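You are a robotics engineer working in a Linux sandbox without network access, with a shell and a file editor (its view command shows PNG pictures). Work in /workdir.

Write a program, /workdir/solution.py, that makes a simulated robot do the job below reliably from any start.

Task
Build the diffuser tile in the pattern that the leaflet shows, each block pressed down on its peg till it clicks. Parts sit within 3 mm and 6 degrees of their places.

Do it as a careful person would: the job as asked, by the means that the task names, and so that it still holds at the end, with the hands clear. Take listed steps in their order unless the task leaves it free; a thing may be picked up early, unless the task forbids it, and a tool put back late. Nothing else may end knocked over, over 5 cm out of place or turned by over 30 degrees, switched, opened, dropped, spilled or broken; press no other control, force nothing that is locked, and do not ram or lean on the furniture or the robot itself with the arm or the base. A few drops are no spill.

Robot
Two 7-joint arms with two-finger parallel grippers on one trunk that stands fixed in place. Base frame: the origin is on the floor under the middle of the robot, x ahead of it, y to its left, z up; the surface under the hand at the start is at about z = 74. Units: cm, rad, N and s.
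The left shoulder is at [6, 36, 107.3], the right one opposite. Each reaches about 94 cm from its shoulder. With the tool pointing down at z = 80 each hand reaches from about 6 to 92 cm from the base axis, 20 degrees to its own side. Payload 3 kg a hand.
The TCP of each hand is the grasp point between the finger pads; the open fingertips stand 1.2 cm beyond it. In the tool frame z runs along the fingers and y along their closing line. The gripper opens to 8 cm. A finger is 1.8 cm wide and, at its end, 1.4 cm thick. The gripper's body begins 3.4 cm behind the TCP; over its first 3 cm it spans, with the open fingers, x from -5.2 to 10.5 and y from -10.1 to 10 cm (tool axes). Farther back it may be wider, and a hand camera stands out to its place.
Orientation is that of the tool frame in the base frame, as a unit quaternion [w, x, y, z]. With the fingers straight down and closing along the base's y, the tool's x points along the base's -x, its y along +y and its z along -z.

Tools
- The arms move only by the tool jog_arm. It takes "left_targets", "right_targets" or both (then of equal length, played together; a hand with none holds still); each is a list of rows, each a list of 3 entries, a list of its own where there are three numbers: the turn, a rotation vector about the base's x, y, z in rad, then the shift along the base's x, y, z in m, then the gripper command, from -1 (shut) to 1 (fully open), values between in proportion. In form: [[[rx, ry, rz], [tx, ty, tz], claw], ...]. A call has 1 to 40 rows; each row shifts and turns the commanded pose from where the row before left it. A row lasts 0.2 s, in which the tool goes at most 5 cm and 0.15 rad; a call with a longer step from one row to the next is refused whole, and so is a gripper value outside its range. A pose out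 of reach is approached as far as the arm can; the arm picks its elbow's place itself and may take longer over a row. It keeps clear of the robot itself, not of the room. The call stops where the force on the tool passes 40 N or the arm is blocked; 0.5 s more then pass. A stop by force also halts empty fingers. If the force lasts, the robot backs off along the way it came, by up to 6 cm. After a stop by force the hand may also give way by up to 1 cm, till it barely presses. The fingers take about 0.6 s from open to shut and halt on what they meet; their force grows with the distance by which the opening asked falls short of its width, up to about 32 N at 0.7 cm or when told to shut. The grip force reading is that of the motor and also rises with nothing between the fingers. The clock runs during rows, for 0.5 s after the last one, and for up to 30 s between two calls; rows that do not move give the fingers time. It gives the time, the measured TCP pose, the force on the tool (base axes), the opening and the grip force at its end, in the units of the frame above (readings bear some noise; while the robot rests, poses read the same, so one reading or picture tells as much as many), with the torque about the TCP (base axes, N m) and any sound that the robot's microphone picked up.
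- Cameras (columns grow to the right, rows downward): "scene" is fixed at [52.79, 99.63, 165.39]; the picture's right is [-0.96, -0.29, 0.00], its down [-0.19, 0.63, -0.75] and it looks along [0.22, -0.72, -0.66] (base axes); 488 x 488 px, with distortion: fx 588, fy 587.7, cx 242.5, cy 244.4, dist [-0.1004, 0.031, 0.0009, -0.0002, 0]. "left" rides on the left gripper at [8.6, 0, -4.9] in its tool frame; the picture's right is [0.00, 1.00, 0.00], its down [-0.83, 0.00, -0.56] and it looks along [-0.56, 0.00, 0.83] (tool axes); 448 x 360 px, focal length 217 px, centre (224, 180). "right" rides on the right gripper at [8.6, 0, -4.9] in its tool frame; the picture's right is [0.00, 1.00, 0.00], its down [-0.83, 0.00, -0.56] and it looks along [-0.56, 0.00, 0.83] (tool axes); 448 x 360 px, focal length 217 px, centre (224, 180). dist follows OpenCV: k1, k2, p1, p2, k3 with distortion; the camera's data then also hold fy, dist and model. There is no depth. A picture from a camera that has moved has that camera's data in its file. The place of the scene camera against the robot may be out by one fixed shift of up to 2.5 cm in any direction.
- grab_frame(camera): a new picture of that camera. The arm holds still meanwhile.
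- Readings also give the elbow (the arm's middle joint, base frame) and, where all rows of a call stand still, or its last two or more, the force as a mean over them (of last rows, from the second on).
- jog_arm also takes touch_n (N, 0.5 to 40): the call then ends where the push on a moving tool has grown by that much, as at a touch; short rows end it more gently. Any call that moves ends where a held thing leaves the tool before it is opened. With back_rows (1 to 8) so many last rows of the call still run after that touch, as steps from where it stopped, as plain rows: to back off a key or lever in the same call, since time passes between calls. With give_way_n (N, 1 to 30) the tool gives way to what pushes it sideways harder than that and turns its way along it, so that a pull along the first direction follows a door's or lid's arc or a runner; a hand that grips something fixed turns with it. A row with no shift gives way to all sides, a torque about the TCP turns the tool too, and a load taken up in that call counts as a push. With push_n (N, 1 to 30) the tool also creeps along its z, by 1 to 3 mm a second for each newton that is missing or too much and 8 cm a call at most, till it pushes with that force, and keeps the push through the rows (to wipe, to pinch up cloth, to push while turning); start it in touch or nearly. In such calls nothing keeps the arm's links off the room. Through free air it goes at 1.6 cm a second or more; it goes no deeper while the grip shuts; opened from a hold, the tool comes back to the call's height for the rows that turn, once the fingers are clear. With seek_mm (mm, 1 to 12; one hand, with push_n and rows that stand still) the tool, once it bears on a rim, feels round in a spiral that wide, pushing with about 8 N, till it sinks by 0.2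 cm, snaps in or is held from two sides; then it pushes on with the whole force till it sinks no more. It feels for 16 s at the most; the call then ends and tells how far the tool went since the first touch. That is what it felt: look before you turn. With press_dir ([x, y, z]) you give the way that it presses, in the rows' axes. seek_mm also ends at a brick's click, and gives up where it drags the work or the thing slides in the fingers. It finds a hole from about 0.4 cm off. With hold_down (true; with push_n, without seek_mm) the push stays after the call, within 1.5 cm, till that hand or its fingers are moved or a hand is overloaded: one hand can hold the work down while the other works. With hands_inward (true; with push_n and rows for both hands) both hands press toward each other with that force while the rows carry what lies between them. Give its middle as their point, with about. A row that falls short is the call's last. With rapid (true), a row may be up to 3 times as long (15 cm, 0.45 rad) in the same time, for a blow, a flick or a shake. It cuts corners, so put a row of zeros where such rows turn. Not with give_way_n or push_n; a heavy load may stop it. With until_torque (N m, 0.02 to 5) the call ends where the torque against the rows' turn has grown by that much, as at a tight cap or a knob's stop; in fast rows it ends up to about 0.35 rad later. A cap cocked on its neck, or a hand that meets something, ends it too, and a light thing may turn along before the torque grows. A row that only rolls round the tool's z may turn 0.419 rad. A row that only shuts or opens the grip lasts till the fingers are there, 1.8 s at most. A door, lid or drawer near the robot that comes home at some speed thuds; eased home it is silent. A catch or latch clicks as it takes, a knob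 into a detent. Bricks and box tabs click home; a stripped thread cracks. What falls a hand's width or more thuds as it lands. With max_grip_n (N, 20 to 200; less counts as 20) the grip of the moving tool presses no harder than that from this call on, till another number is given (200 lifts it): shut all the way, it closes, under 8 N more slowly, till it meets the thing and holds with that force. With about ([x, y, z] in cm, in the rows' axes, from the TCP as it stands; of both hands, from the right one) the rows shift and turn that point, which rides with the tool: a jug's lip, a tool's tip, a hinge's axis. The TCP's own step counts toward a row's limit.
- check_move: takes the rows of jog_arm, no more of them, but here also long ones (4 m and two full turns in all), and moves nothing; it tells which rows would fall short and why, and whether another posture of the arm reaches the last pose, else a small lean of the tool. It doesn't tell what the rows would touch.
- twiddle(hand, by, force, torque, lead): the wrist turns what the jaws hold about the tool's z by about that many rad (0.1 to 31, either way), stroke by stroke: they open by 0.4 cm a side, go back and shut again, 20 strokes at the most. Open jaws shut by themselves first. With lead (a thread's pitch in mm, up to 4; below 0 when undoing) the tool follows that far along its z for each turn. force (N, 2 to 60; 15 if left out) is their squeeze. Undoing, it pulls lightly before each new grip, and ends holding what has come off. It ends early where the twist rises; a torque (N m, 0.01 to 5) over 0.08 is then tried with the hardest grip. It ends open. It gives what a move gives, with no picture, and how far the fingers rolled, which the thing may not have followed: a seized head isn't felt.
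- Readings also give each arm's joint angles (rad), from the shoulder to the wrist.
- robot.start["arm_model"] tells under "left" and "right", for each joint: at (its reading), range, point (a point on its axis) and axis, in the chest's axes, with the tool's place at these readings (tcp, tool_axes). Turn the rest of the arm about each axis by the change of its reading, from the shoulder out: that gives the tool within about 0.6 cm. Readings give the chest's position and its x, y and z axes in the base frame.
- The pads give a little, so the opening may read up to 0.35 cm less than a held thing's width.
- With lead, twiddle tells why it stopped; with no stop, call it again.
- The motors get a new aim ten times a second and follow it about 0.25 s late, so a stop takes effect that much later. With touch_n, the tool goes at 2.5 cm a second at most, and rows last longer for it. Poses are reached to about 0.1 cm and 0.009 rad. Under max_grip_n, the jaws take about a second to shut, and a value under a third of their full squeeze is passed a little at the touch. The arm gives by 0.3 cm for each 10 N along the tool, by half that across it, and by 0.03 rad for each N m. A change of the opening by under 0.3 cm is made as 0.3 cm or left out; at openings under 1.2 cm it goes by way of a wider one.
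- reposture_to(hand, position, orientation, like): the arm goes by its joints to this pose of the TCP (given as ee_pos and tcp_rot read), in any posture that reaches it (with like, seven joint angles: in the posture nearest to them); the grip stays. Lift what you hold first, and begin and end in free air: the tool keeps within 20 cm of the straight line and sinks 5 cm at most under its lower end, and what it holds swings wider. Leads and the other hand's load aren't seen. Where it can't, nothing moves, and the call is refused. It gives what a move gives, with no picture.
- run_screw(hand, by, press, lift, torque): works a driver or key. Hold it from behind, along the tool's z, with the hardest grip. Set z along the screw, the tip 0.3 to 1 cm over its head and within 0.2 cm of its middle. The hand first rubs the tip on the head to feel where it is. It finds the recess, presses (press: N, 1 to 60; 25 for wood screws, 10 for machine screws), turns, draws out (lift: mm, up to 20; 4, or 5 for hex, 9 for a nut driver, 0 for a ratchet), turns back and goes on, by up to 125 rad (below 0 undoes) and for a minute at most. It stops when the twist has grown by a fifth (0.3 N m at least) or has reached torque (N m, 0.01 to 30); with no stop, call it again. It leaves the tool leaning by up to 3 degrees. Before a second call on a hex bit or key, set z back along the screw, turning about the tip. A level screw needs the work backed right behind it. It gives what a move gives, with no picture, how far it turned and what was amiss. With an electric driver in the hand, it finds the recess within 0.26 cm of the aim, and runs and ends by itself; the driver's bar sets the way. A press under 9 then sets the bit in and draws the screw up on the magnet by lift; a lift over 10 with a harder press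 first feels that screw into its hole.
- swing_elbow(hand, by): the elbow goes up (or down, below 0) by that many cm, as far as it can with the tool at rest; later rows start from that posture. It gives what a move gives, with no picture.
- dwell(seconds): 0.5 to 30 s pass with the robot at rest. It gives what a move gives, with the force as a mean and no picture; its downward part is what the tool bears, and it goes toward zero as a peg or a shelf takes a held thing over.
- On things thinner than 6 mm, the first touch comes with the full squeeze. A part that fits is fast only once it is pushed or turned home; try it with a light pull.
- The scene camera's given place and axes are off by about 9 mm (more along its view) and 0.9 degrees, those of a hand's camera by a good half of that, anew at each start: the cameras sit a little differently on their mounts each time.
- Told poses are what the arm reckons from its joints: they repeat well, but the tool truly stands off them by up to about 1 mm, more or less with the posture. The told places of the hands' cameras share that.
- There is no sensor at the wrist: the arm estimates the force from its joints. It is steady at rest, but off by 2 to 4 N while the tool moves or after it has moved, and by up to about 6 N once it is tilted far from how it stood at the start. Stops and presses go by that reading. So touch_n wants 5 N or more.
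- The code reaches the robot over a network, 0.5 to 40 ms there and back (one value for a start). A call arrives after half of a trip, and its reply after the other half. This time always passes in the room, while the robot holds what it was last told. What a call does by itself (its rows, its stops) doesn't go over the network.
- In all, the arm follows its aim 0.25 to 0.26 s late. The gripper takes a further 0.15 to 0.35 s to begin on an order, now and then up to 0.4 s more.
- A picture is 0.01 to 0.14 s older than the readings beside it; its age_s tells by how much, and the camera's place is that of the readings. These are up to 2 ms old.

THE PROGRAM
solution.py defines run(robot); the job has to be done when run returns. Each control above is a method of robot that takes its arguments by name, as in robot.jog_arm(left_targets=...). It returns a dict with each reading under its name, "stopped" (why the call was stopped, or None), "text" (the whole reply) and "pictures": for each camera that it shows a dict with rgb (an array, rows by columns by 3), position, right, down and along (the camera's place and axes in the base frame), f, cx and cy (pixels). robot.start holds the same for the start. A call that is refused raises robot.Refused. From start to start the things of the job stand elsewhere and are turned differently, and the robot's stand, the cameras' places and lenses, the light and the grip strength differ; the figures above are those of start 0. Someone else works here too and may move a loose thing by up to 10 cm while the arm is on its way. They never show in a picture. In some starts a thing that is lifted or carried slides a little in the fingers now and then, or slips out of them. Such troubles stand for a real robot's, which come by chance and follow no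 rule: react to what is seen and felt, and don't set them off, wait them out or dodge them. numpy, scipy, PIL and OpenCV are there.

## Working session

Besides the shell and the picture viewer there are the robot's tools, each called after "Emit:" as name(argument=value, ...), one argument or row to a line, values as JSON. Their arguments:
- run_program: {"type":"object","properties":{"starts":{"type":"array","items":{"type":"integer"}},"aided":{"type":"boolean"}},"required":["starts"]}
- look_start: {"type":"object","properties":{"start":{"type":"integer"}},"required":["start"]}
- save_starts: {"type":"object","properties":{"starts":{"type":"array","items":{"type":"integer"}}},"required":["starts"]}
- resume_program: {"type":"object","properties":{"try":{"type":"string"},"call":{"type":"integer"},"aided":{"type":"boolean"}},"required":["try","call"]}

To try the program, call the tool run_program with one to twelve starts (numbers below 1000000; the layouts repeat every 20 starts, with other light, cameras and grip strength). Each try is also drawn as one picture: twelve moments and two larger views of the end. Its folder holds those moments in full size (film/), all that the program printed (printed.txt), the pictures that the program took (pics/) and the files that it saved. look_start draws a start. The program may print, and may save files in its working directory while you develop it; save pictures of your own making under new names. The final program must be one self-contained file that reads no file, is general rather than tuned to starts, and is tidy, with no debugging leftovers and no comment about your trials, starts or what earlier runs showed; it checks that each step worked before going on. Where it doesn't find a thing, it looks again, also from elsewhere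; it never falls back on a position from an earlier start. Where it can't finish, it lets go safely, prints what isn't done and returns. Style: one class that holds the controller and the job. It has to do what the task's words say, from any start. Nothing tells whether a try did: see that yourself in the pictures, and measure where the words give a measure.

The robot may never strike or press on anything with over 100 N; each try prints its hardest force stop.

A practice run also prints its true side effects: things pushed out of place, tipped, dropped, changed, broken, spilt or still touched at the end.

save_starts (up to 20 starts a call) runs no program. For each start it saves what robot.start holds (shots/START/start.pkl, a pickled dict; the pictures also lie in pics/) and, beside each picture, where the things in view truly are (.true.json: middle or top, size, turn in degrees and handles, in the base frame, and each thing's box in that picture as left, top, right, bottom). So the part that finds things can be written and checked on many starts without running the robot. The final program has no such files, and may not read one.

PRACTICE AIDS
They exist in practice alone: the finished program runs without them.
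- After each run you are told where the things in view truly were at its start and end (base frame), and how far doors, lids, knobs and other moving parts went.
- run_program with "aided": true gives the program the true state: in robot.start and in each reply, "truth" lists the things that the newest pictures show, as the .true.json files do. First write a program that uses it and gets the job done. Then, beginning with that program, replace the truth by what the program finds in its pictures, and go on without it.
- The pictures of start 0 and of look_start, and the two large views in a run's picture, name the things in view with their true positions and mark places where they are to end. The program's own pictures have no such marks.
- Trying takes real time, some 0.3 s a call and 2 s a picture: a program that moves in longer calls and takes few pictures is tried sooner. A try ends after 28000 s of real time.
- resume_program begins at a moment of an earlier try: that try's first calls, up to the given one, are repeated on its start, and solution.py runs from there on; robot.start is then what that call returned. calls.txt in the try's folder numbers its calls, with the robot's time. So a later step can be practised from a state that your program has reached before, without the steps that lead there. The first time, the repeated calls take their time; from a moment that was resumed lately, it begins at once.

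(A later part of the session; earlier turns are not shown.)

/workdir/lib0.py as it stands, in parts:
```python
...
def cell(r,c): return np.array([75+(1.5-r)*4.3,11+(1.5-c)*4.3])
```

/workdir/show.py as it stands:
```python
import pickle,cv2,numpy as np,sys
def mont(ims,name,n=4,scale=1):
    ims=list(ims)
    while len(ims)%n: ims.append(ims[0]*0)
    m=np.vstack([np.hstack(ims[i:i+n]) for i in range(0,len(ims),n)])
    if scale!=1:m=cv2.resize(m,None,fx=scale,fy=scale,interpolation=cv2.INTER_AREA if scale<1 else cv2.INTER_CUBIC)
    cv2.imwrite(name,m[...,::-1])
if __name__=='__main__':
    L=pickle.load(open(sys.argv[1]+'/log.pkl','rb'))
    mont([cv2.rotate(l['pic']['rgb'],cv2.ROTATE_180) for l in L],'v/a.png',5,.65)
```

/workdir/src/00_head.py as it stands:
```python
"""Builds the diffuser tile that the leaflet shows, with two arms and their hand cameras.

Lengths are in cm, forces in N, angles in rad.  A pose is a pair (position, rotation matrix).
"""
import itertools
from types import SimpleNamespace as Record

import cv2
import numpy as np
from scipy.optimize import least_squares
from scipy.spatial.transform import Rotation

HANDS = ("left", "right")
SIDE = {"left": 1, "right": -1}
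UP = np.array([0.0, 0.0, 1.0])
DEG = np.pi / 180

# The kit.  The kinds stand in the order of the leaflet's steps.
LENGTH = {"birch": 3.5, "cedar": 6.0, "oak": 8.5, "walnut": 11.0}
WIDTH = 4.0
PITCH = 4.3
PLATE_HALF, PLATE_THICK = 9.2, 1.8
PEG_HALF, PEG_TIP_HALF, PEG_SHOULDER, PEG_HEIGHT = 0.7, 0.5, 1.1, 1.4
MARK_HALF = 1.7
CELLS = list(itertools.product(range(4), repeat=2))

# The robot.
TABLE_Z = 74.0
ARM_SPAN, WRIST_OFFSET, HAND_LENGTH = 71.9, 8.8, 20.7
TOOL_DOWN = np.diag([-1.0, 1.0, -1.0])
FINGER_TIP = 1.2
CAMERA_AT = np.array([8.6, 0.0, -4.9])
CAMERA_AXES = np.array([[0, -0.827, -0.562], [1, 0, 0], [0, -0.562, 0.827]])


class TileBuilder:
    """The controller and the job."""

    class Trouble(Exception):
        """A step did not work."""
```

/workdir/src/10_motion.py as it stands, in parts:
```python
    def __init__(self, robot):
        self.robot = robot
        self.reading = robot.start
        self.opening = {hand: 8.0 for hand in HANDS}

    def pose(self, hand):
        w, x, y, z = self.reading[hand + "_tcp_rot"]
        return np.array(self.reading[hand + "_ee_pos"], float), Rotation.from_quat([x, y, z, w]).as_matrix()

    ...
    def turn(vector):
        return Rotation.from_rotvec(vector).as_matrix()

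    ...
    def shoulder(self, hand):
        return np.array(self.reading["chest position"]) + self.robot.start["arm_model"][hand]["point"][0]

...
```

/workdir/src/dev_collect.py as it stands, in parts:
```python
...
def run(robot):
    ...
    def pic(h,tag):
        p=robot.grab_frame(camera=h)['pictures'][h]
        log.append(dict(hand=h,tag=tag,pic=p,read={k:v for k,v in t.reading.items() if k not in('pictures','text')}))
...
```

```bash
cd /workdir; cat > src/20_geometry.py <<'E'
    # ------------------------------------------------------------------ solids

    @staticmethod
    def box(centre, half, rotation=np.eye(3), **more):
        return Record(centre=np.array(centre, float), half=np.array(half, float), rotation=rotation, **more)

    def hand_boxes(self, pose, opening):
        """Body, camera, its stalk, the box opposite, the wrist and both fingers."""
        parts = [((0, 0, -4.9), (2.1, 10.2, 1.5)), ((0, 0, -8.4), (3.1, 10.4, 2.0)),
                 ((9.1, 0, -6.6), (1.5, 1.3, 1.75)), ((5.0, 0, -8.0), (3.0, 0.6, 1.5)),
                 ((-3.6, 0, -6.4), (1.6, 1.7, 1.8)), ((0, 0, -18), (5.0, 5.0, 8.0))]
        for side in (-1, 1):
            parts += [((0, side * (opening / 2 + 0.7), 0.1), (0.9, 0.7, 1.1)),
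                      ((0, side * (opening / 2 + 1.2), -1.6), (1.0, 0.85, 0.6)),
                      ((0, side * (opening / 2 + 1.7), -2.8), (1.05, 0.95, 0.6))]
        return [self.box(pose[0] + pose[1] @ centre, half, pose[1]) for centre, half in parts]

    @staticmethod
    def stacked(boxes):
        return [np.array([getattr(box, name) for box in boxes]) for name in ("centre", "half", "rotation")]

    def gaps(self, some, others):
        """The gap between each of some boxes and each of the others, by their separating axes."""
        centre_a, half_a, axes_a = (array[:, None] for array in self.stacked(some))
        centre_b, half_b, axes_b = (array[None] for array in self.stacked(others))
        axes_a, axes_b = np.broadcast_arrays(axes_a.swapaxes(2, 3), axes_b.swapaxes(2, 3))
        crossed = np.cross(axes_a[:, :, :, None], axes_b[:, :, None]).reshape(len(some), len(others), 9, 3)
        crossed /= np.maximum(np.linalg.norm(crossed, axis=3, keepdims=True), 0.02)
        axes = np.concatenate([axes_a, axes_b, crossed], 2)
        extent = abs(axes @ axes_a.swapaxes(2, 3)) @ half_a[..., None] + abs(axes @ axes_b.swapaxes(2, 3)) @ half_b[..., None]
        return (abs(axes @ (centre_b - centre_a)[..., None]) - extent).max(axis=(2, 3))

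    def first_hit(self, eye, rays, boxes, margin=0.0):
        """At what multiple of each ray from the eye it first meets one of the boxes; infinite if it misses."""
        nearest = np.full(len(rays), np.inf)
        for box in boxes:
            start, way = (eye - box.centre) @ box.rotation, rays @ box.rotation + 1e-12
            low, high = (-box.half - margin - start) / way, (box.half + margin - start) / way
            enter, leave = np.minimum(low, high).max(1), np.maximum(low, high).min(1)
            nearest = np.where((enter < leave) & (enter > 0), np.minimum(nearest, enter), nearest)
        return nearest

    @staticmethod
    def outline(edges, spacing):
        """Points along edges (start, end, normals of the two faces), each with its direction and normals."""
        points = []
        for start, end, normal_a, normal_b in (map(np.array, edge) for edge in edges):
            length = np.linalg.norm(end - start)
            count = max(int(length / spacing), 1)
            points += [(start + (end - start) * (k + 1) / (count + 1), (end - start) / length, normal_a, normal_b)
                       for k in range(count)]
        return np.array(points, float)

    @staticmethod
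    def box_edges(half, centre=(0, 0, 0)):
        unit = np.eye(3)
        for along, (a, b) in itertools.product(range(3), itertools.product((-1, 1), repeat=2)):
            normal_a, normal_b = a * unit[along - 1], b * unit[along - 2]
            middle = centre + (normal_a + normal_b) * half
            yield middle - unit[along] * half, middle + unit[along] * half, normal_a, normal_b

    @staticmethod
    def cell_offset(cell):
        return np.array([cell[0] - 1.5, cell[1] - 1.5, 0]) * PITCH

    def plate_edges(self, mark, pegs):
        """The plate's rim, its mark and the given pegs, from the middle of its top."""
        sides = [np.array(side, float) for side in ((1, 0, 0), (0, 1, 0), (-1, 0, 0), (0, -1, 0))]
        for out, along in zip(sides, sides[1:] + sides[:1]):
            def edge(middle, half, normal_a, normal_b):
                return middle + half * (out - along), middle + half * (out + along), normal_a, normal_b
            yield edge(0, PLATE_HALF, UP, UP)
            yield edge(self.cell_offset(mark), MARK_HALF, UP, UP)
            for foot in map(self.cell_offset, pegs):
                slope = out + UP * (PEG_HALF - PEG_TIP_HALF) / (PEG_HEIGHT - PEG_SHOULDER)
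                yield edge(foot, PEG_HALF, out, out)
                yield edge(foot + UP * PEG_SHOULDER, PEG_HALF, out, slope)
                yield edge(foot + UP * PEG_HEIGHT, PEG_TIP_HALF, UP, UP)
                corner = foot + PEG_HALF * (out + along)
                yield corner, corner + UP * PEG_SHOULDER, out, along

E
cat > src/30_vision.py <<'E'
    # ------------------------------------------------------------------ pictures

    def look(self, hand):
        return self.view_of(hand, self.robot.grab_frame(camera=hand)["pictures"][hand])

    def view_of(self, hand, picture):
        rgb = np.ascontiguousarray(picture["rgb"], np.float32)
        return Record(hand=hand, rgb=rgb, smooth=cv2.GaussianBlur(rgb, (0, 0), 0.7), maps={},
                      eye=np.array(picture["position"], float),
                      axes=np.column_stack([picture[name] for name in ("right", "down", "along")]),
                      focal=picture["f"], middle=np.array([picture["cx"], picture["cy"]]) - 0.5,
                      tool=self.pose(hand), opening=self.reading[hand + "_width"])

    def camera(self, view, mount=None):
        """The camera's true pose: the told one, corrected by how it sits on its mount."""
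        mount = self.mount[view.hand] if mount is None else mount
        return view.eye + view.axes @ mount[:3], view.axes @ self.turn(mount[3:])

    def project(self, view, points, camera=None):
        eye, axes = camera or self.camera(view)
        local = (points - eye) @ axes
        return local[..., :2] / np.maximum(local[..., 2:], 0.1) * view.focal + view.middle

    def rays(self, view, pixels):
        flat = (np.asarray(pixels, float) - view.middle) / view.focal
        return np.column_stack([flat, np.ones(len(flat))]) @ self.camera(view)[1].T

    def on_level(self, view, pixels, height):
        eye, rays = self.camera(view)[0], self.rays(view, pixels)
        return eye + rays * ((height - eye[2]) / rays[:, 2:])

    @staticmethod
    def inside(view, pixels, border=3):
        return ((pixels >= border) & (pixels < np.array(view.rgb.shape[1::-1]) - 1 - border)).all(-1)

    def fingers(self, view):
        return [self.box(part.centre, part.half + 0.2, part.rotation)
                for part in self.hand_boxes(view.tool, view.opening)[-6:]]

    def edge_maps(self, view, blur):
        """For each of 12 directions, how clearly an edge runs that way at each pixel, from 0 to 1."""
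        if blur not in view.maps:
            image = np.log(view.smooth + 14)
            grad_u, grad_v = (cv2.Sobel(image, cv2.CV_32F, *order, scale=1 / 8) for order in ((1, 0), (0, 1)))
            v, u = np.mgrid[-4:5, -4:5]
            maps = []
            for angle in np.arange(12) * np.pi / 12:
                c, s = np.float32(np.cos(angle)), np.float32(np.sin(angle))
                kernel = np.exp(-(c * u + s * v) ** 2 / 8 - (c * v - s * u) ** 2 / 0.5)
                across, along = (np.linalg.norm(cv2.filter2D(grad, -1, kernel / kernel.sum()), axis=2)
                                 for grad in (c * grad_v - s * grad_u, c * grad_u + s * grad_v))
                strength = np.maximum(across - 1.5 * along - 0.01, 0)
                strength = strength / (strength + 0.04) * (across / (cv2.dilate(across, np.ones((3, 3))) + 1e-6)) ** 2
                spread = cv2.dilate(strength, cv2.getStructuringElement(cv2.MORPH_ELLIPSE, (2 * blur + 1,) * 2))
                maps.append(cv2.GaussianBlur(spread, (0, 0), 0.5 + blur / 2))
            view.maps[blur] = (np.array(maps) * 255).astype(np.uint8)
        return view.maps[blur]

    def depth_map(self, view, boxes):
        """How far along the camera's axis the fingers or the boxes lie, at every third pixel."""
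        v, u = np.mgrid[1:view.rgb.shape[0]:3, 1:view.rgb.shape[1]:3]
        rays = self.rays(view, np.column_stack([u.ravel(), v.ravel()]))
        return self.first_hit(self.camera(view)[0], rays, self.fingers(view) + boxes).reshape(u.shape)

    def edge_scores(self, views, depths, outline, centres, rotations, blur):
        """For many poses of an outline: the mean clearness of its edges in view, and the share in view."""
        total, count = np.zeros((2, len(centres)))
        for view, depth in zip(views, depths):
            eye, axes = self.camera(view)
            maps = self.edge_maps(view, blur)
            shifts, turns = ((centres - eye) @ axes).astype(np.float32), (axes.T @ rotations).astype(np.float32)
            middles = self.project(view, centres)
            in_view = np.flatnonzero(self.inside(view, middles, -60))
            for some in np.array_split(in_view, len(in_view) // 2000 + 1):
                point, way, normal_a, normal_b = np.tensordot(turns[some], outline.astype(np.float32), (2, 2)).transpose(3, 1, 0, 2)
                point = point + shifts[some].T[:, :, None]
                flat = point[:2] / np.maximum(point[2], 0.1)
                u, v = (flat[k] * view.focal + (view.middle[k] + 0.5) for k in (0, 1))
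                seen = (np.minimum((normal_a * point).sum(0), (normal_b * point).sum(0)) < 0) & (u > 2) & (v > 2)
                seen &= (u < maps.shape[2] - 3) & (v < maps.shape[1] - 3)
                u, v = (u * seen).astype(int), (v * seen).astype(int)
                seen &= point[2] < depth[v // 3, u // 3] + 0.5
                slope = way[:2] - flat * way[2]
                direction = np.rint(np.arctan2(slope[1], slope[0]) * (12 / np.pi)).astype(int) % 12
                total[some] += (maps[direction, v, u] * seen).sum(1) / 255
                count[some] += seen.sum(1)
        return total / (count + 0.15 * len(outline)), count / len(outline)

    def match_edges(self, view, camera, pose, outline, hiding, reach):
        """The outline's points in view, their normals in the picture and the edge found near each."""
        point, way, normal_a, normal_b = (outline @ pose[1].T).swapaxes(0, 1)
        point = point + pose[0]
        sight = point - camera[0]
        facing = np.array([(normal * sight).sum(1) for normal in (normal_a, normal_b)]) / np.linalg.norm(sight, axis=1)
        pixel = self.project(view, point, camera)
        sliver = (abs(facing).min(0) < 0.06) & (facing.max(0) < 0)
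        seen = (facing.min(0) < -0.06) & ~sliver & self.inside(view, pixel, 5)
        seen[seen] = self.first_hit(camera[0], sight[seen], self.fingers(view) + hiding, 0.08) > 0.97
        if not seen.any():
            return None
        pixel = pixel[seen]
        along = self.project(view, point[seen] + 0.01 * way[seen], camera) - pixel
        along /= np.linalg.norm(along, axis=1, keepdims=True) + 1e-12
        normal = along[:, ::-1] * [-1, 1]
        offsets = np.arange(-reach - 1, reach + 1.1, 0.5)
        line = pixel[:, None] + offsets[:, None] * normal[:, None]
        profile = sum(cv2.remap(view.smooth, (line + k * along[:, None]).astype(np.float32), None, cv2.INTER_CUBIC,
                                borderMode=cv2.BORDER_REPLICATE) for k in (-1.2, 0, 1.2)) / 3
        slope = np.linalg.norm(profile[:, 2:] - profile[:, :-2], axis=2)
        before, here, after = slope[:, :-2], slope[:, 1:-1], slope[:, 2:]
        contrast = here / (np.linalg.norm(profile[:, 2:-2], axis=2) + 25)
        merit = np.sqrt(contrast) * ((here >= before) & (here > after)) * np.exp(-0.7 * (offsets[2:-2] / reach) ** 2)
        best = np.arange(len(pixel)), merit.argmax(1)
        shift = offsets[2:-2][best[1]] + 0.25 * ((before - after) / np.minimum(before - 2 * here + after, -1e-6))[best]
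        weight = np.clip((contrast[best] - 0.015) / 0.05, 0, 1) * (merit[best] > 0)
        return Record(points=outline[seen, 0], normal=normal, pixel=pixel + np.where(weight > 0, shift, 0)[:, None] * normal,
                      weight=weight)

    def fit_edges(self, views, outline, place, spread, hiding, reaches, start=None):
        """Fits the numbers from which place(numbers, view) makes the camera's pose and the outline's.

        The numbers are expected within spread of zero.  Gives them, the share of the outline's points
        in view that lie on an edge, and how many points are in view.
        """
        numbers = np.zeros(len(spread)) if start is None else start
        for reach in reaches:
            matches = [(view, self.match_edges(view, *place(numbers, view), outline, hiding, reach)) for view in views]
            matches = [(view, match) for view, match in matches if match]
            if not matches:
                return numbers, 0.0, 0
            weight = np.concatenate([match.weight for _, match in matches])

            def misses(trial):
                parts = []
                for view, match in matches:
                    camera, (centre, rotation) = place(trial, view)
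                    pixels = self.project(view, match.points @ rotation.T + centre, camera)
                    parts.append(((pixels - match.pixel) * match.normal).sum(1))
                return np.concatenate(parts)

            for _ in range(3):
                miss = misses(numbers)
                slopes = np.column_stack([misses(numbers + 1e-3 * step) - miss for step in np.diag(spread)]) * 1e3
                trust = weight / (1 + (miss / (0.25 * reach + 0.1)) ** 2)
                numbers = numbers - spread * np.linalg.solve(slopes.T * trust @ slopes + np.eye(len(spread)),
                                                             slopes.T * trust @ miss + numbers / spread)
        return numbers, float(np.mean((weight > 0.3) & (abs(misses(numbers)) < 0.8))), len(weight)

E
cat > src/40_plate.py <<'E'
    # ------------------------------------------------------------------ the plate

    @staticmethod
    def quadrilateral(contour):
        """The four corners of a contour that is nearly a quadrilateral, clockwise in the picture, or None."""
        hull = cv2.convexHull(contour)
        for tolerance in (0.02, 0.04, 0.06):
            corners = cv2.approxPolyDP(hull, tolerance * cv2.arcLength(hull, True), True)
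            if len(corners) == 4 and abs(cv2.contourArea(corners) / max(cv2.contourArea(contour), 1) - 1) < 0.2:
                return corners[:, 0].astype(float)
        return None

    def marks(self, view):
        """The corners of every dark square with a bright dot in it."""
        found = []
        for level in (50, 75, 35, 100):
            contours, tree = cv2.findContours((view.smooth[..., 0] < level).astype(np.uint8), cv2.RETR_CCOMP,
                                              cv2.CHAIN_APPROX_NONE)
            for dot, (_, _, _, parent) in zip(contours, tree[0] if contours else ()):
                if parent >= 0 and 12 < cv2.contourArea(dot) and 2 < cv2.contourArea(contours[parent]) / cv2.contourArea(dot) < 8:
                    corners = self.quadrilateral(contours[parent])
                    if corners is not None and all(np.linalg.norm(corners.mean(0) - other.mean(0)) > 4 for other in found):
                        found.append(corners)
        return found

    def spot_plate(self, view):
        """Looks for the plate around each mark in the picture."""
        best, plate = 0.4, None
        depth = [self.depth_map(view, [])]
        eye = self.camera(view)[0]
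        for corners in self.marks(view):
            square = self.on_level(view, corners, TABLE_Z + PLATE_THICK)
            sides = (square - np.roll(square, 1, axis=0)) @ [1, 1j, 0]
            if (self.rays(view, corners)[:, 2] > 0).any() or abs(abs(sides) / (2 * MARK_HALF) - 1).max() > 0.45:
                continue
            yaw = np.angle((sides ** 4).sum()) / 4
            trials = [(eye + (square.mean(0) - eye) * (1 - rise / (eye[2] - square[0, 2])), self.turn((yaw + turn) * UP))
                      for rise in np.arange(-2, 6, 0.4) for turn in np.arange(-8, 9) * DEG]
            spots, rotations = map(np.array, zip(*trials))
            for mark in CELLS:
                centres = spots - rotations @ self.cell_offset(mark)
                outline = self.outline(self.plate_edges(mark, [cell for cell in CELLS if cell != mark]), 1.0)
                scores, shares = self.edge_scores([view], depth, outline, centres, rotations, 1)
                k = np.argmax(scores * (shares > 0.4))
                if scores[k] > best and shares[k] > 0.4:
                    best, plate = scores[k], Record(centre=centres[k], rotation=rotations[k], mark=mark, score=scores[k])
        return plate

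    def calibrate(self, hand, views):
        """Fits the camera's seat on the hand and the plate's pose to views of the plate from many sides."""
        plate = self.plate
        spread = np.array([0.6, 0.6, 0.6, 0.01, 0.01, 0.01, 2.0, 2.0, 2.0, 0.1])

        def place(numbers, view):
            return self.camera(view, numbers[:6]), (plate.centre + numbers[6:9], self.turn(numbers[9] * UP) @ plate.rotation)

        square = self.cell_offset(plate.mark) + MARK_HALF * np.array([[1, 1, 0], [1, -1, 0], [-1, -1, 0], [-1, 1, 0]])
        sightings = []
        for view in views:
            expected = self.project(view, square @ plate.rotation.T + plate.centre)
            for corners in self.marks(view):
                if np.linalg.norm(corners.mean(0) - expected.mean(0)) < 45:
                    sightings.append((view, corners.mean(0)))
        if len(sightings) < 4:
            return False

        def misses(numbers):
            parts = [numbers / spread]
            for view, middle in sightings:
                camera, (centre, rotation) = place(numbers, view)
                parts.append(self.project(view, square @ rotation.T + centre, camera).mean(0) - middle)
            return np.concatenate(parts)

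        numbers = least_squares(misses, np.zeros(10), loss="soft_l1").x
        rim = self.outline(self.plate_edges(plate.mark, []), 0.5)
        numbers = self.fit_edges(views, rim, place, spread, [], (6, 4, 2), numbers)[0]
        whole = self.outline(self.plate_edges(plate.mark, [cell for cell in CELLS if cell != plate.mark]), 0.4)
        numbers, support, _ = self.fit_edges(views, whole, place, spread, [], (2, 1.5, 1.5), numbers)
        self.dbg=support
        if support < 0.4:
            return False
        self.mount[hand] = numbers[:6]
        plate.centre, plate.rotation = place(numbers, views[0])[1]
        return True

E
sed -i 's/        self.opening = {hand: 8.0 for hand in HANDS}/&\n        self.mount = {hand: np.zeros(6) for hand in HANDS}/' src/10_motion.py
cat > off.py <<'E'
import pickle,glob,time,numpy as np,cv2,sys,json
from show import mont
exec(''.join(open(f).read() for f in sorted(glob.glob('/workdir/src/[0-9]*.py'))))
np.set_printoptions(precision=2,suppress=True,linewidth=170)
class Fake:
    def __init__(s,n): s.start=pickle.load(open(f'/workdir/shots/{n%20}/start.pkl','rb'))
def load(d):
    t=TileBuilder(Fake(int(d.split('start')[1])));V=[]
    for l in pickle.load(open(d+'/log.pkl','rb')):
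        t.reading=l['read'];v=t.view_of(l['hand'],l['pic']);v.tag=l['tag'];v.l=l;V.append(v)
    return t,V
RUNS=sorted(glob.glob('/workdir/runs/00[67]_*'))
TRUE=[(x['name'].split()[1],np.array(x['centre']),x['yaw']) for x in json.load(open('/workdir/shots/0/pics/000_scene.true.json'))['things'][:15]]
def draw(t,v,boxes,col=(0,255,0),im=None,s=2):
    if im is None: im=cv2.resize(((v.rgb/255)**.7*255).astype(np.uint8),None,fx=s,fy=s,interpolation=cv2.INTER_CUBIC)
    for b in boxes:
        for a,e,n1,n2 in t.box_edges(b.half):
            P=np.array([a,e])@b.rotation.T+b.centre;d=P[0]-t.camera(v)[0]
            if min(d@b.rotation@n1,d@b.rotation@n2)>0:continue
            u=(t.project(v,P)+.5)*s-.5
            if abs(u).max()<5000:cv2.line(im,tuple((u[0]*16).astype(int).tolist()),tuple((u[1]*16).astype(int).tolist()),col,1,cv2.LINE_AA,4)
    return im
E
cat > t4.py <<'E'
from off import *
for d in RUNS:
    t,V=load(d);t0=time.time()
    P=[t.spot_plate(v) for v in V if v.tag!='calib']
    print(d,[(p.mark,round(p.score,2)) if p else None for p in P],time.time()-t0)
    t.plate=P[0];print(t.plate.centre)
    for h in HANDS:
        t0=time.time();ok=t.calibrate(h,[v for v in V if v.tag=='calib' and v.hand==h])
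        print('  ',h,ok,t.mount[h][:3],t.mount[h][3:]/DEG,t.plate.centre-[75,11,77.4],round(t.plate.rotation[1,0]/DEG,2),round(t.dbg,2),round(time.time()-t0,1))
E
python3 t4.py
```

```text
/workdir/runs/006_start7 [((2, 1), np.float64(0.58)), ((2, 1), np.float64(0.57)), None, ((2, 1), np.float64(0.61)), ((2, 1), np.float64(0.58)), None, None, ((2, 1), np.float64(0.59)), ((2, 1), np.float64(0.55)), None, ((2, 1), np.float64(0.61))] 6.0104146003723145
[75.71 10.94 76.6 ]
   left True [-0.02 -0.43 -0.9 ] [-0.03  0.08 -0.23] [ 0.01 -0.03 -0.12] -0.03 0.94 0.3
   right True [-0.66 -0.   -0.08] [-0.33 -0.81  0.18] [-0.   -0.15  0.08] -0.32 0.95 0.2
/workdir/runs/007_start1 [((2, 1), np.float64(0.56)), ((2, 1), np.float64(0.55)), None, ((2, 1), np.float64(0.59)), ((2, 1), np.float64(0.55)), None, None, ((2, 1), np.float64(0.58)), ((2, 1), np.float64(0.54)), None, ((2, 1), np.float64(0.59))] 4.553272724151611
[75.27 11.56 77.4 ]
   left True [-0.18 -0.2  -0.28] [ 0.32 -0.47  0.41] [-0.01  0.07 -0.05] -0.37 0.9 0.2
   right True [-0.31 -0.38 -0.47] [-0.13 -0.18  0.59] [-0.03  0.08 -0.27] 0.31 0.85 0.2
/workdir/runs/007_start13 [((2, 1), np.float64(0.55)), None, None, ((2, 1), np.float64(0.59)), ((2, 1), np.float64(0.56)), None, None, ((2, 1), np.float64(0.55)), ((2, 1), np.float64(0.5)), None, ((2, 1), np.float64(0.57))] 4.181182384490967
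[75.43 10.86 76.6 ]
   left True [ 0.45 -0.12 -0.68] [ 0.19 -0.76  0.77] [-0.01 -0.13 -0.17] -0.45 0.87 0.3
   right True [ 0.07 -0.09  0.94] [ 0.48  0.2  -0.42] [ 0.05  0.1  -0.4 ] 0.0 0.81 0.2
/workdir/runs/007_start2 [((2, 1), np.float64(0.56)), ((2, 1), np.float64(0.52)), None, ((2, 1), np.float64(0.58)), ((2, 1), np.float64(0.5)), None, None, ((2, 1), np.float64(0.56)), ((2, 1), np.float64(0.55)), None, ((2, 1), np.float64(0.6))] 5.5336689949035645
[74.32 11.14 78.6 ]
   left True [-0.36  0.11  1.29] [ 0.18  0.44 -0.04] [-0.03 -0.03 -0.12] 0.07 0.92 0.2
   right True [ 0.15  0.48 -0.08] [ 0.39  0.32 -0.43] [-0.16 -0.06 -0.06] -0.07 0.93 0.2
/workdir/runs/007_start3 [((2, 1), np.float64(0.57)), ((2, 1), np.float64(0.55)), None, ((2, 1), np.float64(0.59)), ((2, 1), np.float64(0.56)), None, None, ((2, 1), np.float64(0.56)), ((2, 1), np.float64(0.53)), ((2, 1), np.float64(0.46)), ((2, 1), np.float64(0.6))] 5.097616672515869
[75.36 10.94 77.4 ]
   left True [ 0.22 -0.17  0.09] [ 0.27 -0.35 -0.24] [0.09 0.   0.07] 0.13 0.92 0.2
   right True [-0.52 -0.38 -0.81] [-0.09  0.3   0.07] [ 0.08 -0.1  -0.05] 0.0 0.92 0.2
/workdir/runs/007_start4 [((2, 1), np.float64(0.54)), ((2, 1), np.float64(0.51)), None, ((2, 1), np.float64(0.55)), ((2, 1), np.float64(0.52)), None, None, ((2, 1), np.float64(0.56)), ((2, 1), np.float64(0.52)), None, ((2, 1), np.float64(0.58))] 5.088610410690308
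[74.76 10.8  77.8 ]
   left True [ 0.11 -0.11  0.22] [ 0.03  0.22 -0.37] [-0.03 -0.05 -0.06] 0.21 0.83 0.2
   right True [-0.41  0.09 -0.11] [-0.05 -0.64  0.43] [ 0.03 -0.1  -0.1 ] -0.25 0.89 0.4
/workdir/runs/007_start5 [((2, 1), np.float64(0.55)), ((2, 1), np.float64(0.52)), None, ((2, 1), np.float64(0.57)), ((2, 1), np.float64(0.54)), None, None, ((2, 1), np.float64(0.53)), ((2, 1), np.float64(0.49)), None, ((2, 1), np.float64(0.56))] 4.683429479598999
[75.3  10.85 78.6 ]
   left True [ 0.06 -0.61  1.15] [ 0.26 -0.02  0.32] [ 0.05 -0.07 -0.09] -0.26 0.9 0.2
   right True [-0.41 -0.32 -0.78] [ 0.56  0.27 -0.29] [ 0.07 -0.05  0.04] 0.04 0.86 0.2
```

```bash
cd /workdir; cat >> off.py <<'E'
def calibrated(d):
    t,V=load(d);t.plate=t.spot_plate([v for v in V if v.tag=='survey'][0])
    for h in HANDS[::-1]: t.calibrate(h,[v for v in V if v.tag=='calib' and v.hand==h])
    return t,V
def trueboxes(t): return [t.box(c,[2,2,LENGTH[k]/2],t.turn(y*DEG*UP),kind=k) for k,c,y in TRUE]
E
cat > t5.py <<'E'
from off import *
S={};ims=[]
for d in RUNS:
    t,V=calibrated(d);B=trueboxes(t);plate=t.box([75,11,77],[11,11,1.8])
    for v in V:
        if v.tag!='survey':continue
        vv,u=np.mgrid[2:360:3,2:448:3];px=np.c_[u.ravel(),vv.ravel()];r=t.rays(v,px);eye=t.camera(v)[0];col=v.smooth[px[:,1],px[:,0]]
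        far=t.first_hit(eye,r,t.fingers(v),.2)
        big=np.array([t.first_hit(eye,r,[b],.2) for b in B+[plate]])
        for i,b in enumerate(B):
            h=t.first_hit(eye,r,[b],-.25);ok=np.isfinite(h)&(big.argmin(0)==i)&np.isinf(far)
            top=(eye[2]+r[:,2]*np.where(ok,h,0))>b.centre[2]+b.half[2]-.26
            S.setdefault(b.kind+' top',[]).append(col[ok&top]);S.setdefault(b.kind+' side',[]).append(col[ok&~top])
        g=t.on_level(v,px,75.6);free=np.isinf(big.min(0))&np.isinf(far)
        S.setdefault('tray',[]).append(col[free&(abs(g[:,0]-72)<15)&(abs(g[:,1]-11)<33)])
        S.setdefault('table',[]).append(col[free&(abs(g[:,0]-92)<3)&(abs(g[:,1]-11)<33)])
        S.setdefault('plate',[]).append(col[(big.argmin(0)==15)&np.isfinite(big[15])&np.isinf(far)&(abs(g[:,:2]-[75,11]).max(1)<7)])
    sv=[v for v in V if v.tag=='survey']
    ims+=[sv[1].rgb.astype(np.uint8)]
    if d==RUNS[2]: em=np.repeat(t.edge_maps(sv[1],0).max(0)[...,None],3,2)
mont(ims+[em],'v/a.png',4,.8)
im=np.full((700,1400,3),255,np.uint8);cols={'birch':(200,180,100),'cedar':(255,0,0),'oak':(255,160,0),'walnut':(0,0,0),'tray':(0,160,0),'table':(160,0,255),'plate':(0,150,255)}
for k,c in S.items():
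    c=np.vstack(c)+8;f=np.c_[np.log(c[:,0]/c[:,1]),np.log(c[:,1]/c[:,2]),np.log(c[:,0])]
    print(k.ljust(12),len(c),*[np.percentile(f[:,j],[2,16,50,84,98]) for j in range(3)])
E
python3 t5.py
```

```text
walnut top   5620 [0.14 0.34 0.59 0.7  0.78] [-0.8  -0.55 -0.26 -0.03  0.19] [3.87 4.12 4.37 4.66 5.02]
walnut side  17145 [0.04 0.23 0.5  0.69 0.79] [-0.39 -0.19 -0.01  0.24  0.38] [2.68 3.03 3.44 3.86 4.4 ]
oak top      11308 [0.24 0.3  0.36 0.42 0.48] [0.12 0.36 0.56 0.7  0.83] [4.8  4.99 5.19 5.35 5.5 ]
oak side     13381 [0.27 0.4  0.5  0.61 0.78] [-0.04  0.31  0.72  1.08  1.31] [3.26 3.88 4.49 4.88 5.27]
cedar top    9855 [0.62 0.79 0.96 1.1  1.25] [-0.33 -0.18  0.02  0.17  0.31] [4.52 4.77 4.95 5.12 5.25]
cedar side   6081 [0.45 0.82 1.07 1.25 1.38] [-0.26 -0.08  0.1   0.26  0.4 ] [3.12 3.65 4.22 4.73 5.12]
birch top    6899 [0.08 0.11 0.16 0.23 0.3 ] [-0.05 -0.    0.06  0.12  0.19] [4.94 5.06 5.19 5.31 5.46]
birch side   2259 [0.11 0.16 0.23 0.33 0.44] [-0.25 -0.08  0.07  0.25  0.39] [3.49 4.09 4.7  5.16 5.41]
tray         125364 [-0.19 -0.1  -0.03  0.07  0.19] [-0.37 -0.28 -0.18 -0.09 -0.02] [3.44 3.88 4.21 4.45 4.65]
table        26439 [0.04 0.07 0.11 0.14 0.17] [-0.42 -0.37 -0.32 -0.28 -0.21] [4.47 4.61 4.75 4.89 5.04]
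plate        49092 [0.12 0.23 0.28 0.36 0.69] [-0.21  0.04  0.11  0.22  0.47] [4.04 4.95 5.24 5.39 5.54]
```

View /workdir/v/a.png

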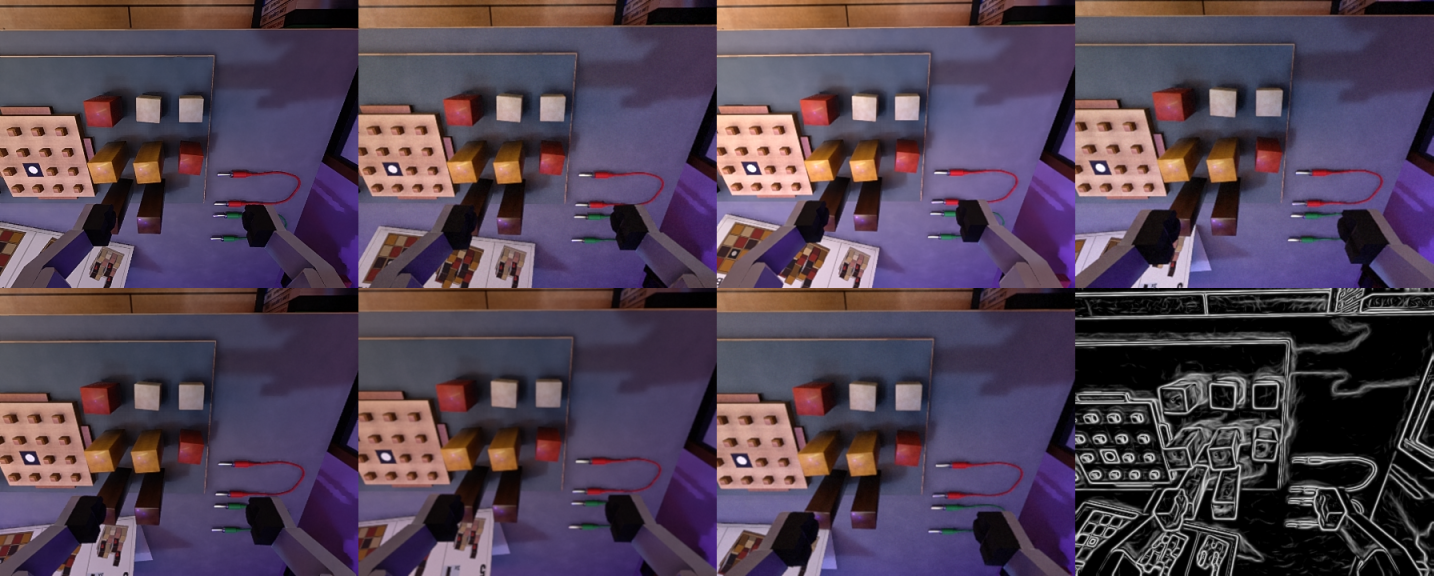

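```bash
cd /workdir; python3 - <<'E'
s=open('src/00_head.py').read()
s=s.replace('''
# The robot.''','''
# Usual colours, as the mean and spread of log(red / green), log(green / blue) and log(red).
COLOURS = {
    "birch": ((0.19, 0.07, 5.0), (0.10, 0.13, 0.5)), "cedar": ((1.0, 0.05, 4.6), (0.20, 0.17, 0.6)),
    "oak": ((0.44, 0.65, 4.8), (0.12, 0.30, 0.6)), "walnut": ((0.52, -0.08, 3.7), (0.20, 0.28, 0.55)),
    "board": ((-0.02, -0.19, 4.1), (0.11, 0.11, 0.4)), "table": ((0.11, -0.33, 4.7), (0.07, 0.10, 0.25)),
}

# The robot.''')
open('src/00_head.py','w').write(s)
E
cat > src/50_blocks.py <<'E'
    # ------------------------------------------------------------------ finding blocks

    def block(self, kind, centre, rotation):
        return self.box(centre, np.array([WIDTH, WIDTH, LENGTH[kind]]) / 2, rotation, kind=kind, cell=None)

    def block_outline(self, kind, spacing):
        return self.outline(self.box_edges(self.block(kind, UP, None).half), spacing)

    def likeness(self, view, kind):
        """For each pixel, from 0 to 1, how much its colour is that of this kind of wood."""
        if kind not in view.maps:
            red, green, blue = np.log(view.smooth + 8).transpose(2, 0, 1)
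            colour = np.stack([red - green, green - blue, red], -1)
            fit = {name: (1 + (((colour - mean) / spread) ** 2).sum(-1) / 8) ** -5 for name, (mean, spread) in COLOURS.items()}
            for name in LENGTH:
                view.maps[name] = (255 * fit[name] / (sum(fit.values()) + 0.003)).astype(np.uint8)
        return view.maps[kind]

    def colour_scores(self, views, depths, kind, points):
        """For each set of points: how much those in view have the colour of this kind."""
        total, count = np.zeros((2, len(points)))
        for view, depth in zip(views, depths):
            eye, axes = self.camera(view)
            pixels = self.project(view, points, (eye, axes)) + 0.5
            seen = self.inside(view, pixels)
            u, v = np.moveaxis((pixels * seen[..., None]).astype(int), -1, 0)
            seen &= (points - eye) @ axes[:, 2] < depth[v // 3, u // 3] + 0.5
            total += (self.likeness(view, kind)[v, u] * seen).sum(1) / 255
            count += seen.sum(1)
        return total / (count + 0.1 * points.shape[1])

    def block_scores(self, views, depths, kind, centres, rotations, blur):
        """How well a block of this kind at each of many poses explains the pictures, from 0 to 1."""
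        inner = np.array(list(itertools.product((-1, 1), (-1, 1), (-1, -0.33, 0.33, 1)))) * (self.block(kind, UP, None).half - 0.4)
        colour = self.colour_scores(views, depths, kind, centres[:, None] + inner @ rotations.swapaxes(1, 2))
        scores = np.zeros(len(centres))
        likely = colour > 0.6 * colour.max()
        scores[likely] = self.edge_scores(views, depths, self.block_outline(kind, 1.1), centres[likely], rotations[likely], blur)[0]
        return scores * colour

    def refine_block(self, views, block, hiding, reaches=(3, 2, 1.5), spread=(0.5, 0.5, 0.1, 0.002, 0.002, 0.15)):
        """The block, fitted to the edges near it, with the share of its outline that lies on edges."""
        def place(numbers, view):
            return self.camera(view), (block.centre + numbers[:3], self.turn(numbers[3:]) @ block.rotation)

        numbers, support, count = self.fit_edges(views, self.block_outline(block.kind, 0.35), place, np.array(spread), hiding, reaches)
        fitted = self.block(block.kind, *place(numbers, views[0])[1])
        fitted.support = support * min(count / 40, 1)
        return fitted

    def search_level(self, views, depths, kind, spots, floor, lying, hiding):
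        """Blocks of this kind that stand or lie on a level floor, with their middle over one of the spots."""
        centres = np.column_stack([spots, np.full(len(spots), floor + (WIDTH if lying else LENGTH[kind]) / 2)])
        probes = np.array([[0, 0, 0], [0, 0, centres[0, 2] - floor - 0.5]])
        centres = centres[self.colour_scores(views, depths, kind, centres[:, None] + probes) > 0.4]
        if not len(centres):
            return []
        tip = self.turn([0, np.pi / 2 * lying, 0])
        turns = np.array([self.turn(yaw * DEG * UP) @ tip for yaw in range(0, 180 if lying else 90, 10)])
        centres, rotations = np.repeat(centres, len(turns), 0), np.tile(turns, (len(centres), 1, 1))
        scores = self.block_scores(views, depths, kind, centres, rotations, 2)
        found = []
        while scores.max() > 0.15 and len(found) < 8:
            best = scores.argmax()
            block = self.refine_block(views, self.block(kind, centres[best], rotations[best]), hiding, (5, 3, 2, 1.5))
            block.score = self.block_scores(views, depths, kind, block.centre[None], block.rotation[None], 1)[0]
            found.append(block)
            scores[np.linalg.norm(centres - centres[best], axis=1) < 3] = 0
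        return found

E
cat > t6.py <<'E'
from off import *
for d in RUNS[:4]:
    t,V=calibrated(d);sv=[v for v in V if v.tag=='survey'];t0=time.time()
    plate=[t.box([75,11,76.5],[9.2,9.2,.9])]
    D=[t.depth_map(v,plate) for v in sv]
    spots=np.mgrid[50:96:.5,-35:58:.5].reshape(2,-1).T
    print(d)
    for lying in (0,1):
      for k in LENGTH:
        F=t.search_level(sv,D,k,spots,75.6,lying,plate);o=[]
        for b in F:
            e=min([(np.linalg.norm(c-b.centre),y) for kk,c,y in TRUE if kk==k])
            o.append(f"{b.score:.2f}/{b.support:.2f}"+(f"(e{e[0]:.2f},{(np.arctan2(b.rotation[1,0],b.rotation[0,0])/DEG-e[1]+45)%90-45:.0f})" if e[0]<1 else '(X)'))
        print('  ',lying,k,*o)
    print(time.time()-t0)
E
python3 t6.py
```

```text
/workdir/runs/006_start7
   0 birch 0.44/0.77(e0.09,0) 0.50/0.84(e0.07,-1) 0.45/0.74(e0.15,1) 0.45/0.90(e0.06,0) 0.29/0.37(X) 0.25/0.29(X) 0.21/0.26(X) 0.19/0.25(X)
   0 cedar 0.51/0.90(e0.04,0) 0.52/0.93(e0.09,-0) 0.52/0.81(e0.16,1) 0.45/0.77(e0.15,0)
   0 oak 0.48/0.84(e0.16,-1) 0.44/0.85(e0.05,0) 0.46/0.91(e0.07,0) 0.42/0.76(e0.18,0) 0.18/0.33(X) 0.17/0.29(X) 0.14/0.42(X) 0.15/0.33(X)
   0 walnut 0.46/0.76(e0.15,1) 0.46/0.74(e0.20,0) 0.47/0.85(e0.13,-0) 0.32/0.59(X) 0.18/0.44(X) 0.14/0.36(X) 0.18/0.54(X) 0.14/0.31(X)
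   1 birch 0.46/0.48(e0.29,-3) 0.48/0.58(e0.31,4) 0.41/0.56(e0.10,-24) 0.42/0.62(e0.24,-26) 0.24/0.33(X) 0.24/0.36(X) 0.23/0.31(X) 0.22/0.37(X)
   1 cedar 0.24/0.32(X) 0.21/0.34(X) 0.22/0.38(X) 0.20/0.34(X) 0.13/0.34(X)
   1 oak 0.26/0.45(X) 0.26/0.38(X) 0.22/0.35(X) 0.23/0.46(X) 0.19/0.41(X) 0.22/0.51(X) 0.22/0.49(X) 0.21/0.35(X)
   1 walnut 0.26/0.77(X) 0.18/0.53(X) 0.17/0.28(X) 0.13/0.28(X) 0.16/0.59(X) 0.15/0.39(X) 0.13/0.29(X) 0.13/0.30(X)
6.970006704330444
/workdir/runs/007_start1
   0 birch 0.40/0.72(e0.23,-1) 0.41/0.63(e0.13,2) 0.40/0.63(e0.23,0) 0.39/0.90(e0.16,-1) 0.24/0.26(X) 0.23/0.26(X) 0.22/0.25(X) 0.22/0.30(X)
   0 cedar 0.52/0.71(e0.26,1) 0.45/0.71(e0.18,-1) 0.48/0.66(e0.21,-1) 0.45/0.71(e0.25,0)
   0 oak 0.46/0.61(e0.16,1) 0.39/0.62(e0.16,-1) 0.37/0.55(e0.09,3) 0.41/0.67(e0.20,2) 0.21/0.37(X) 0.15/0.32(X) 0.17/0.39(X) 0.15/0.37(X)
   0 walnut 0.41/0.48(e0.24,-1) 0.40/0.58(e0.28,1) 0.38/0.57(e0.08,-1) 0.18/0.46(X) 0.12/0.38(X) 0.14/0.37(X) 0.13/0.28(X) 0.14/0.33(X)
   1 birch 0.42/0.52(e0.35,-42) 0.39/0.45(e0.37,-2) 0.38/0.62(e0.29,-25) 0.36/0.52(e0.26,-20) 0.23/0.25(X) 0.22/0.26(X) 0.19/0.30(X) 0.21/0.28(X)
   1 cedar 0.24/0.30(X) 0.24/0.30(X) 0.24/0.36(X) 0.22/0.35(X) 0.12/0.34(X) 0.12/0.22(X)
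   1 oak 0.23/0.33(X) 0.20/0.33(X) 0.18/0.32(X) 0.18/0.26(X) 0.15/0.30(X) 0.21/0.39(X) 0.26/0.47(X) 0.19/0.34(X)
   1 walnut 0.23/0.46(X) 0.18/0.31(X) 0.17/0.39(X) 0.16/0.46(X) 0.12/0.27(X) 0.16/0.50(X) 0.13/0.34(X) 0.13/0.28(X)
7.249341249465942
/workdir/runs/007_start13
   0 birch 0.41/0.77(e0.15,0) 0.45/0.74(e0.19,-1) 0.42/0.82(e0.27,0) 0.44/0.68(e0.23,1) 0.22/0.25(X) 0.23/0.28(X) 0.22/0.31(X) 0.21/0.28(X)
   0 cedar 0.54/0.60(e0.26,2) 0.51/0.86(e0.43,-1) 0.52/0.74(e0.23,-0) 0.47/0.57(e0.26,2)
   0 oak 0.44/0.54(e0.18,0) 0.45/0.71(e0.31,2) 0.45/0.71(e0.26,-1) 0.42/0.69(e0.29,2) 0.15/0.34(X) 0.14/0.27(X) 0.15/0.35(X) 0.11/0.26(X)
   0 walnut 0.41/0.70(e0.48,-1) 0.39/0.56(e0.28,-1) 0.34/0.50(e0.44,1) 0.12/0.30(X) 0.23/0.60(X) 0.13/0.26(X) 0.12/0.15(X) 0.13/0.30(X)
   1 birch 0.40/0.45(e0.35,28) 0.41/0.34(e0.34,-18) 0.37/0.60(e0.43,12) 0.35/0.61(e0.27,28) 0.20/0.25(X) 0.21/0.31(X) 0.22/0.27(X) 0.20/0.28(X)
   1 cedar 0.26/0.29(X) 0.25/0.24(X) 0.24/0.35(X) 0.21/0.32(X) 0.13/0.35(X) 0.12/0.30(X)
   1 oak 0.25/0.42(X) 0.24/0.36(X) 0.20/0.33(X) 0.22/0.45(X) 0.23/0.51(X) 0.21/0.40(X) 0.22/0.39(X) 0.22/0.47(X)
   1 walnut 0.26/0.56(X) 0.18/0.23(X) 0.16/0.53(X) 0.15/0.50(X) 0.13/0.25(X) 0.13/0.18(X) 0.11/0.22(X) 0.12/0.22(X)
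7.193190336227417
/workdir/runs/007_start2
   0 birch 0.49/0.69(e0.16,1) 0.47/0.71(e0.15,-1) 0.44/0.89(e0.14,1) 0.43/0.92(e0.13,1) 0.26/0.32(X) 0.24/0.26(X) 0.25/0.30(X) 0.24/0.25(X)
   0 cedar 0.55/0.93(e0.16,1) 0.50/0.86(e0.12,-0) 0.50/0.86(e0.15,1) 0.48/0.88(e0.19,0)
   0 oak 0.49/0.90(e0.12,-0) 0.45/0.90(e0.12,1) 0.43/0.88(e0.09,0) 0.41/0.85(e0.11,-0)
   0 walnut 0.43/0.73(e0.16,-0) 0.45/0.87(e0.12,0) 0.41/0.72(e0.24,-1) 0.14/0.35(X) 0.13/0.33(X) 0.14/0.44(X) 0.11/0.31(X) 0.14/0.36(X)
   1 birch 0.45/0.44(e0.34,31) 0.45/0.52(e0.25,-33) 0.41/0.49(e0.17,-7) 0.38/0.63(e0.44,-25) 0.25/0.27(X) 0.22/0.33(X) 0.22/0.32(X) 0.23/0.35(X)
   1 cedar 0.24/0.45(X) 0.25/0.35(X) 0.20/0.39(X) 0.23/0.35(X) 0.13/0.25(X)
   1 oak 0.29/0.62(X) 0.27/0.56(X) 0.28/0.52(X) 0.26/0.43(X) 0.24/0.54(X) 0.22/0.47(X) 0.21/0.47(X) 0.20/0.35(X)
   1 walnut 0.17/0.33(X) 0.14/0.33(X) 0.13/0.40(X) 0.14/0.34(X) 0.12/0.25(X) 0.11/0.38(X) 0.12/0.26(X) 0.11/0.34(X)
7.8165740966796875
```

```bash
cd /workdir; cat > src/45_leaflet.py <<'E'
    # ------------------------------------------------------------------ the leaflet

    def read_plan(self, view):
        """Reads the leaflet's view from above: the kind in each cell, and the corners of the drawing."""
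        for level in (90, 70, 110, 55, 130):
            dark = (view.smooth[..., 2] < level).astype(np.uint8)
            for contour in cv2.findContours(cv2.morphologyEx(dark, cv2.MORPH_OPEN, np.ones((3, 3))), cv2.RETR_LIST,
                                            cv2.CHAIN_APPROX_NONE)[0]:
                corners = self.quadrilateral(contour) if 1200 < cv2.contourArea(contour) < 30000 else None
                if corners is not None and self.inside(view, corners).all():
                    kinds = self.read_cells(view, corners)
                    if kinds is not None:
                        return Record(kinds=kinds, corners=corners, view=view)
        return None

    @staticmethod
    def read_cells(view, corners):
        """The 4 x 4 kinds in a drawing of the tile, with "mark" in the marked cell; None if it is no such drawing."""
        square = PLATE_HALF * np.float32([[-1, -1], [-1, 1], [1, 1], [1, -1]])
        homography = cv2.getPerspectiveTransform(square, np.float32(corners))

        def colours(points):
            pixels = cv2.perspectiveTransform(np.float32(points)[None], homography)
            return np.log(cv2.remap(view.smooth, pixels, None, cv2.INTER_LINEAR, borderMode=cv2.BORDER_REPLICATE)[0] + 8)

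        paper = np.median(colours(np.vstack([square, (square + np.roll(square, 1, 0)) / 2]) * 1.1), axis=0)
        ring = np.array([point for point in itertools.product((-1, 0, 1), repeat=2) if any(point)])
        kinds = np.empty((4, 4), object)
        for cell in CELLS:
            middle = (np.array(cell) - 1.5) * PITCH
            rim, dot = colours(middle + 1.2 * ring) - paper, colours(middle + 0.3 * ring) - paper
            red, green, blue = np.median(np.vstack([rim, dot]), axis=0)
            misfit = {kind: np.linalg.norm((np.array([red - green, green - blue, red]) - ink) * [1, 1, 0.6]) for kind, ink in INKS.items()}
            DBG.append((cell,np.array([red - green, green - blue, red]),np.median(dot) - np.median(rim),np.median(abs(rim - np.median(dot, axis=0)))))
            if np.median(dot) - np.median(rim) > 0.5 and np.median(dot) > -0.6:
                kinds[cell] = "mark"
            elif min(misfit.values()) < 0.3 and np.median(abs(rim - np.median(dot, axis=0))) < 0.15:
                kinds[cell] = min(misfit, key=misfit.get)
            else:
                return None
        return kinds if (kinds == "mark").sum() == 1 and len(set(kinds.flat)) > 3 else None

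E
cat > t7.py <<'E'
from off import *
import off
off.DBG=DBG=[];off.INKS={'birch':(.1,.3,-.3),'cedar':(1,0,-.5),'oak':(.35,.7,-.3),'walnut':(.1,0,-1.1)}
s=open('src/45_leaflet.py').read().replace('< 0.3 and','< 3 and').replace('< 0.15:','< 1.15:')
exec('class T(TileBuilder):\n'+s,off.__dict__)
S={}
for d in RUNS:
    t,V=load(d);t.__class__=off.T
    for v in V:
        if v.tag=='leaf':
            p=t.read_plan(v)
            print(d[-8:],p and ' '.join(''.join(k[0] for k in r) for r in p.kinds),p and cv2.contourArea(np.float32(p.corners)))
            if p:
                for c,f,a,b in DBG[-16:]:S.setdefault(p.kinds[c],[]).append([*f,a,b])
for k,a in S.items():print(k,len(a),np.min(a,0),np.median(a,0),np.max(a,0))
E
python3 t7.py
```

```text
6_start7 None None
6_start7 None None
6_start7 obcw cwob bcmo obwc 2554.5
7_start1 obco bcwb wmoc cobw 2443.0
7_start1 obco bcwb wmoc cobw 3322.0
7_start1 obcw cwob bcmo obwc 2601.5
_start13 obco bcwb wmoc cobw 2686.0
_start13 obco bcwb wmoc cobw 3628.5
_start13 obcw cwob bcmo obwc 2812.5
7_start2 obcw cwob bcmo obwc 2382.5
7_start2 obcw cwob bcmo obwc 3155.0
7_start2 wwww ooob omob wwoo 3811.5
7_start3 obcw cwob bcmo obwc 2080.0
7_start3 obcw cwob bcmo obwc 2881.5
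7_start3 obcw cwob bcmo obwc 1591.5
7_start4 obcw cwob bcmo obwc 2263.0
7_start4 obcw cwob bcmo obwc 3303.0
7_start4 obcw cwob bcmo obwc 1795.5
7_start5 None None
7_start5 obco bcwb wmoc cobw 3690.5
7_start5 obcw cwob bcmo obwc 1860.5
oak 75 [-0.27  0.65 -1.16 -0.15  0.01] [ 0.37  0.78 -0.39  0.    0.02] [0.39 1.11 0.28 0.28 0.51]
birch 70 [-0.42  0.22 -0.87 -0.41  0.  ] [ 0.15  0.27 -0.29  0.    0.01] [ 0.16  0.84 -0.18  0.06  0.59]
cedar 68 [ 0.85 -0.05 -0.7  -0.18  0.01] [ 0.89  0.08 -0.61 -0.04  0.03] [ 0.96  0.12 -0.52  0.02  0.07]
walnut 57 [-0.28 -0.13 -1.56 -0.28  0.01] [ 0.3  -0.06 -1.35 -0.01  0.05] [ 0.35  0.61 -1.25  0.09  0.65]
mark 18 [-0.26 -0.02 -0.89  0.71  0.06] [ 0.04  0.03 -0.61  1.    1.  ] [0.07 1.06 0.25 1.33 1.34]
```

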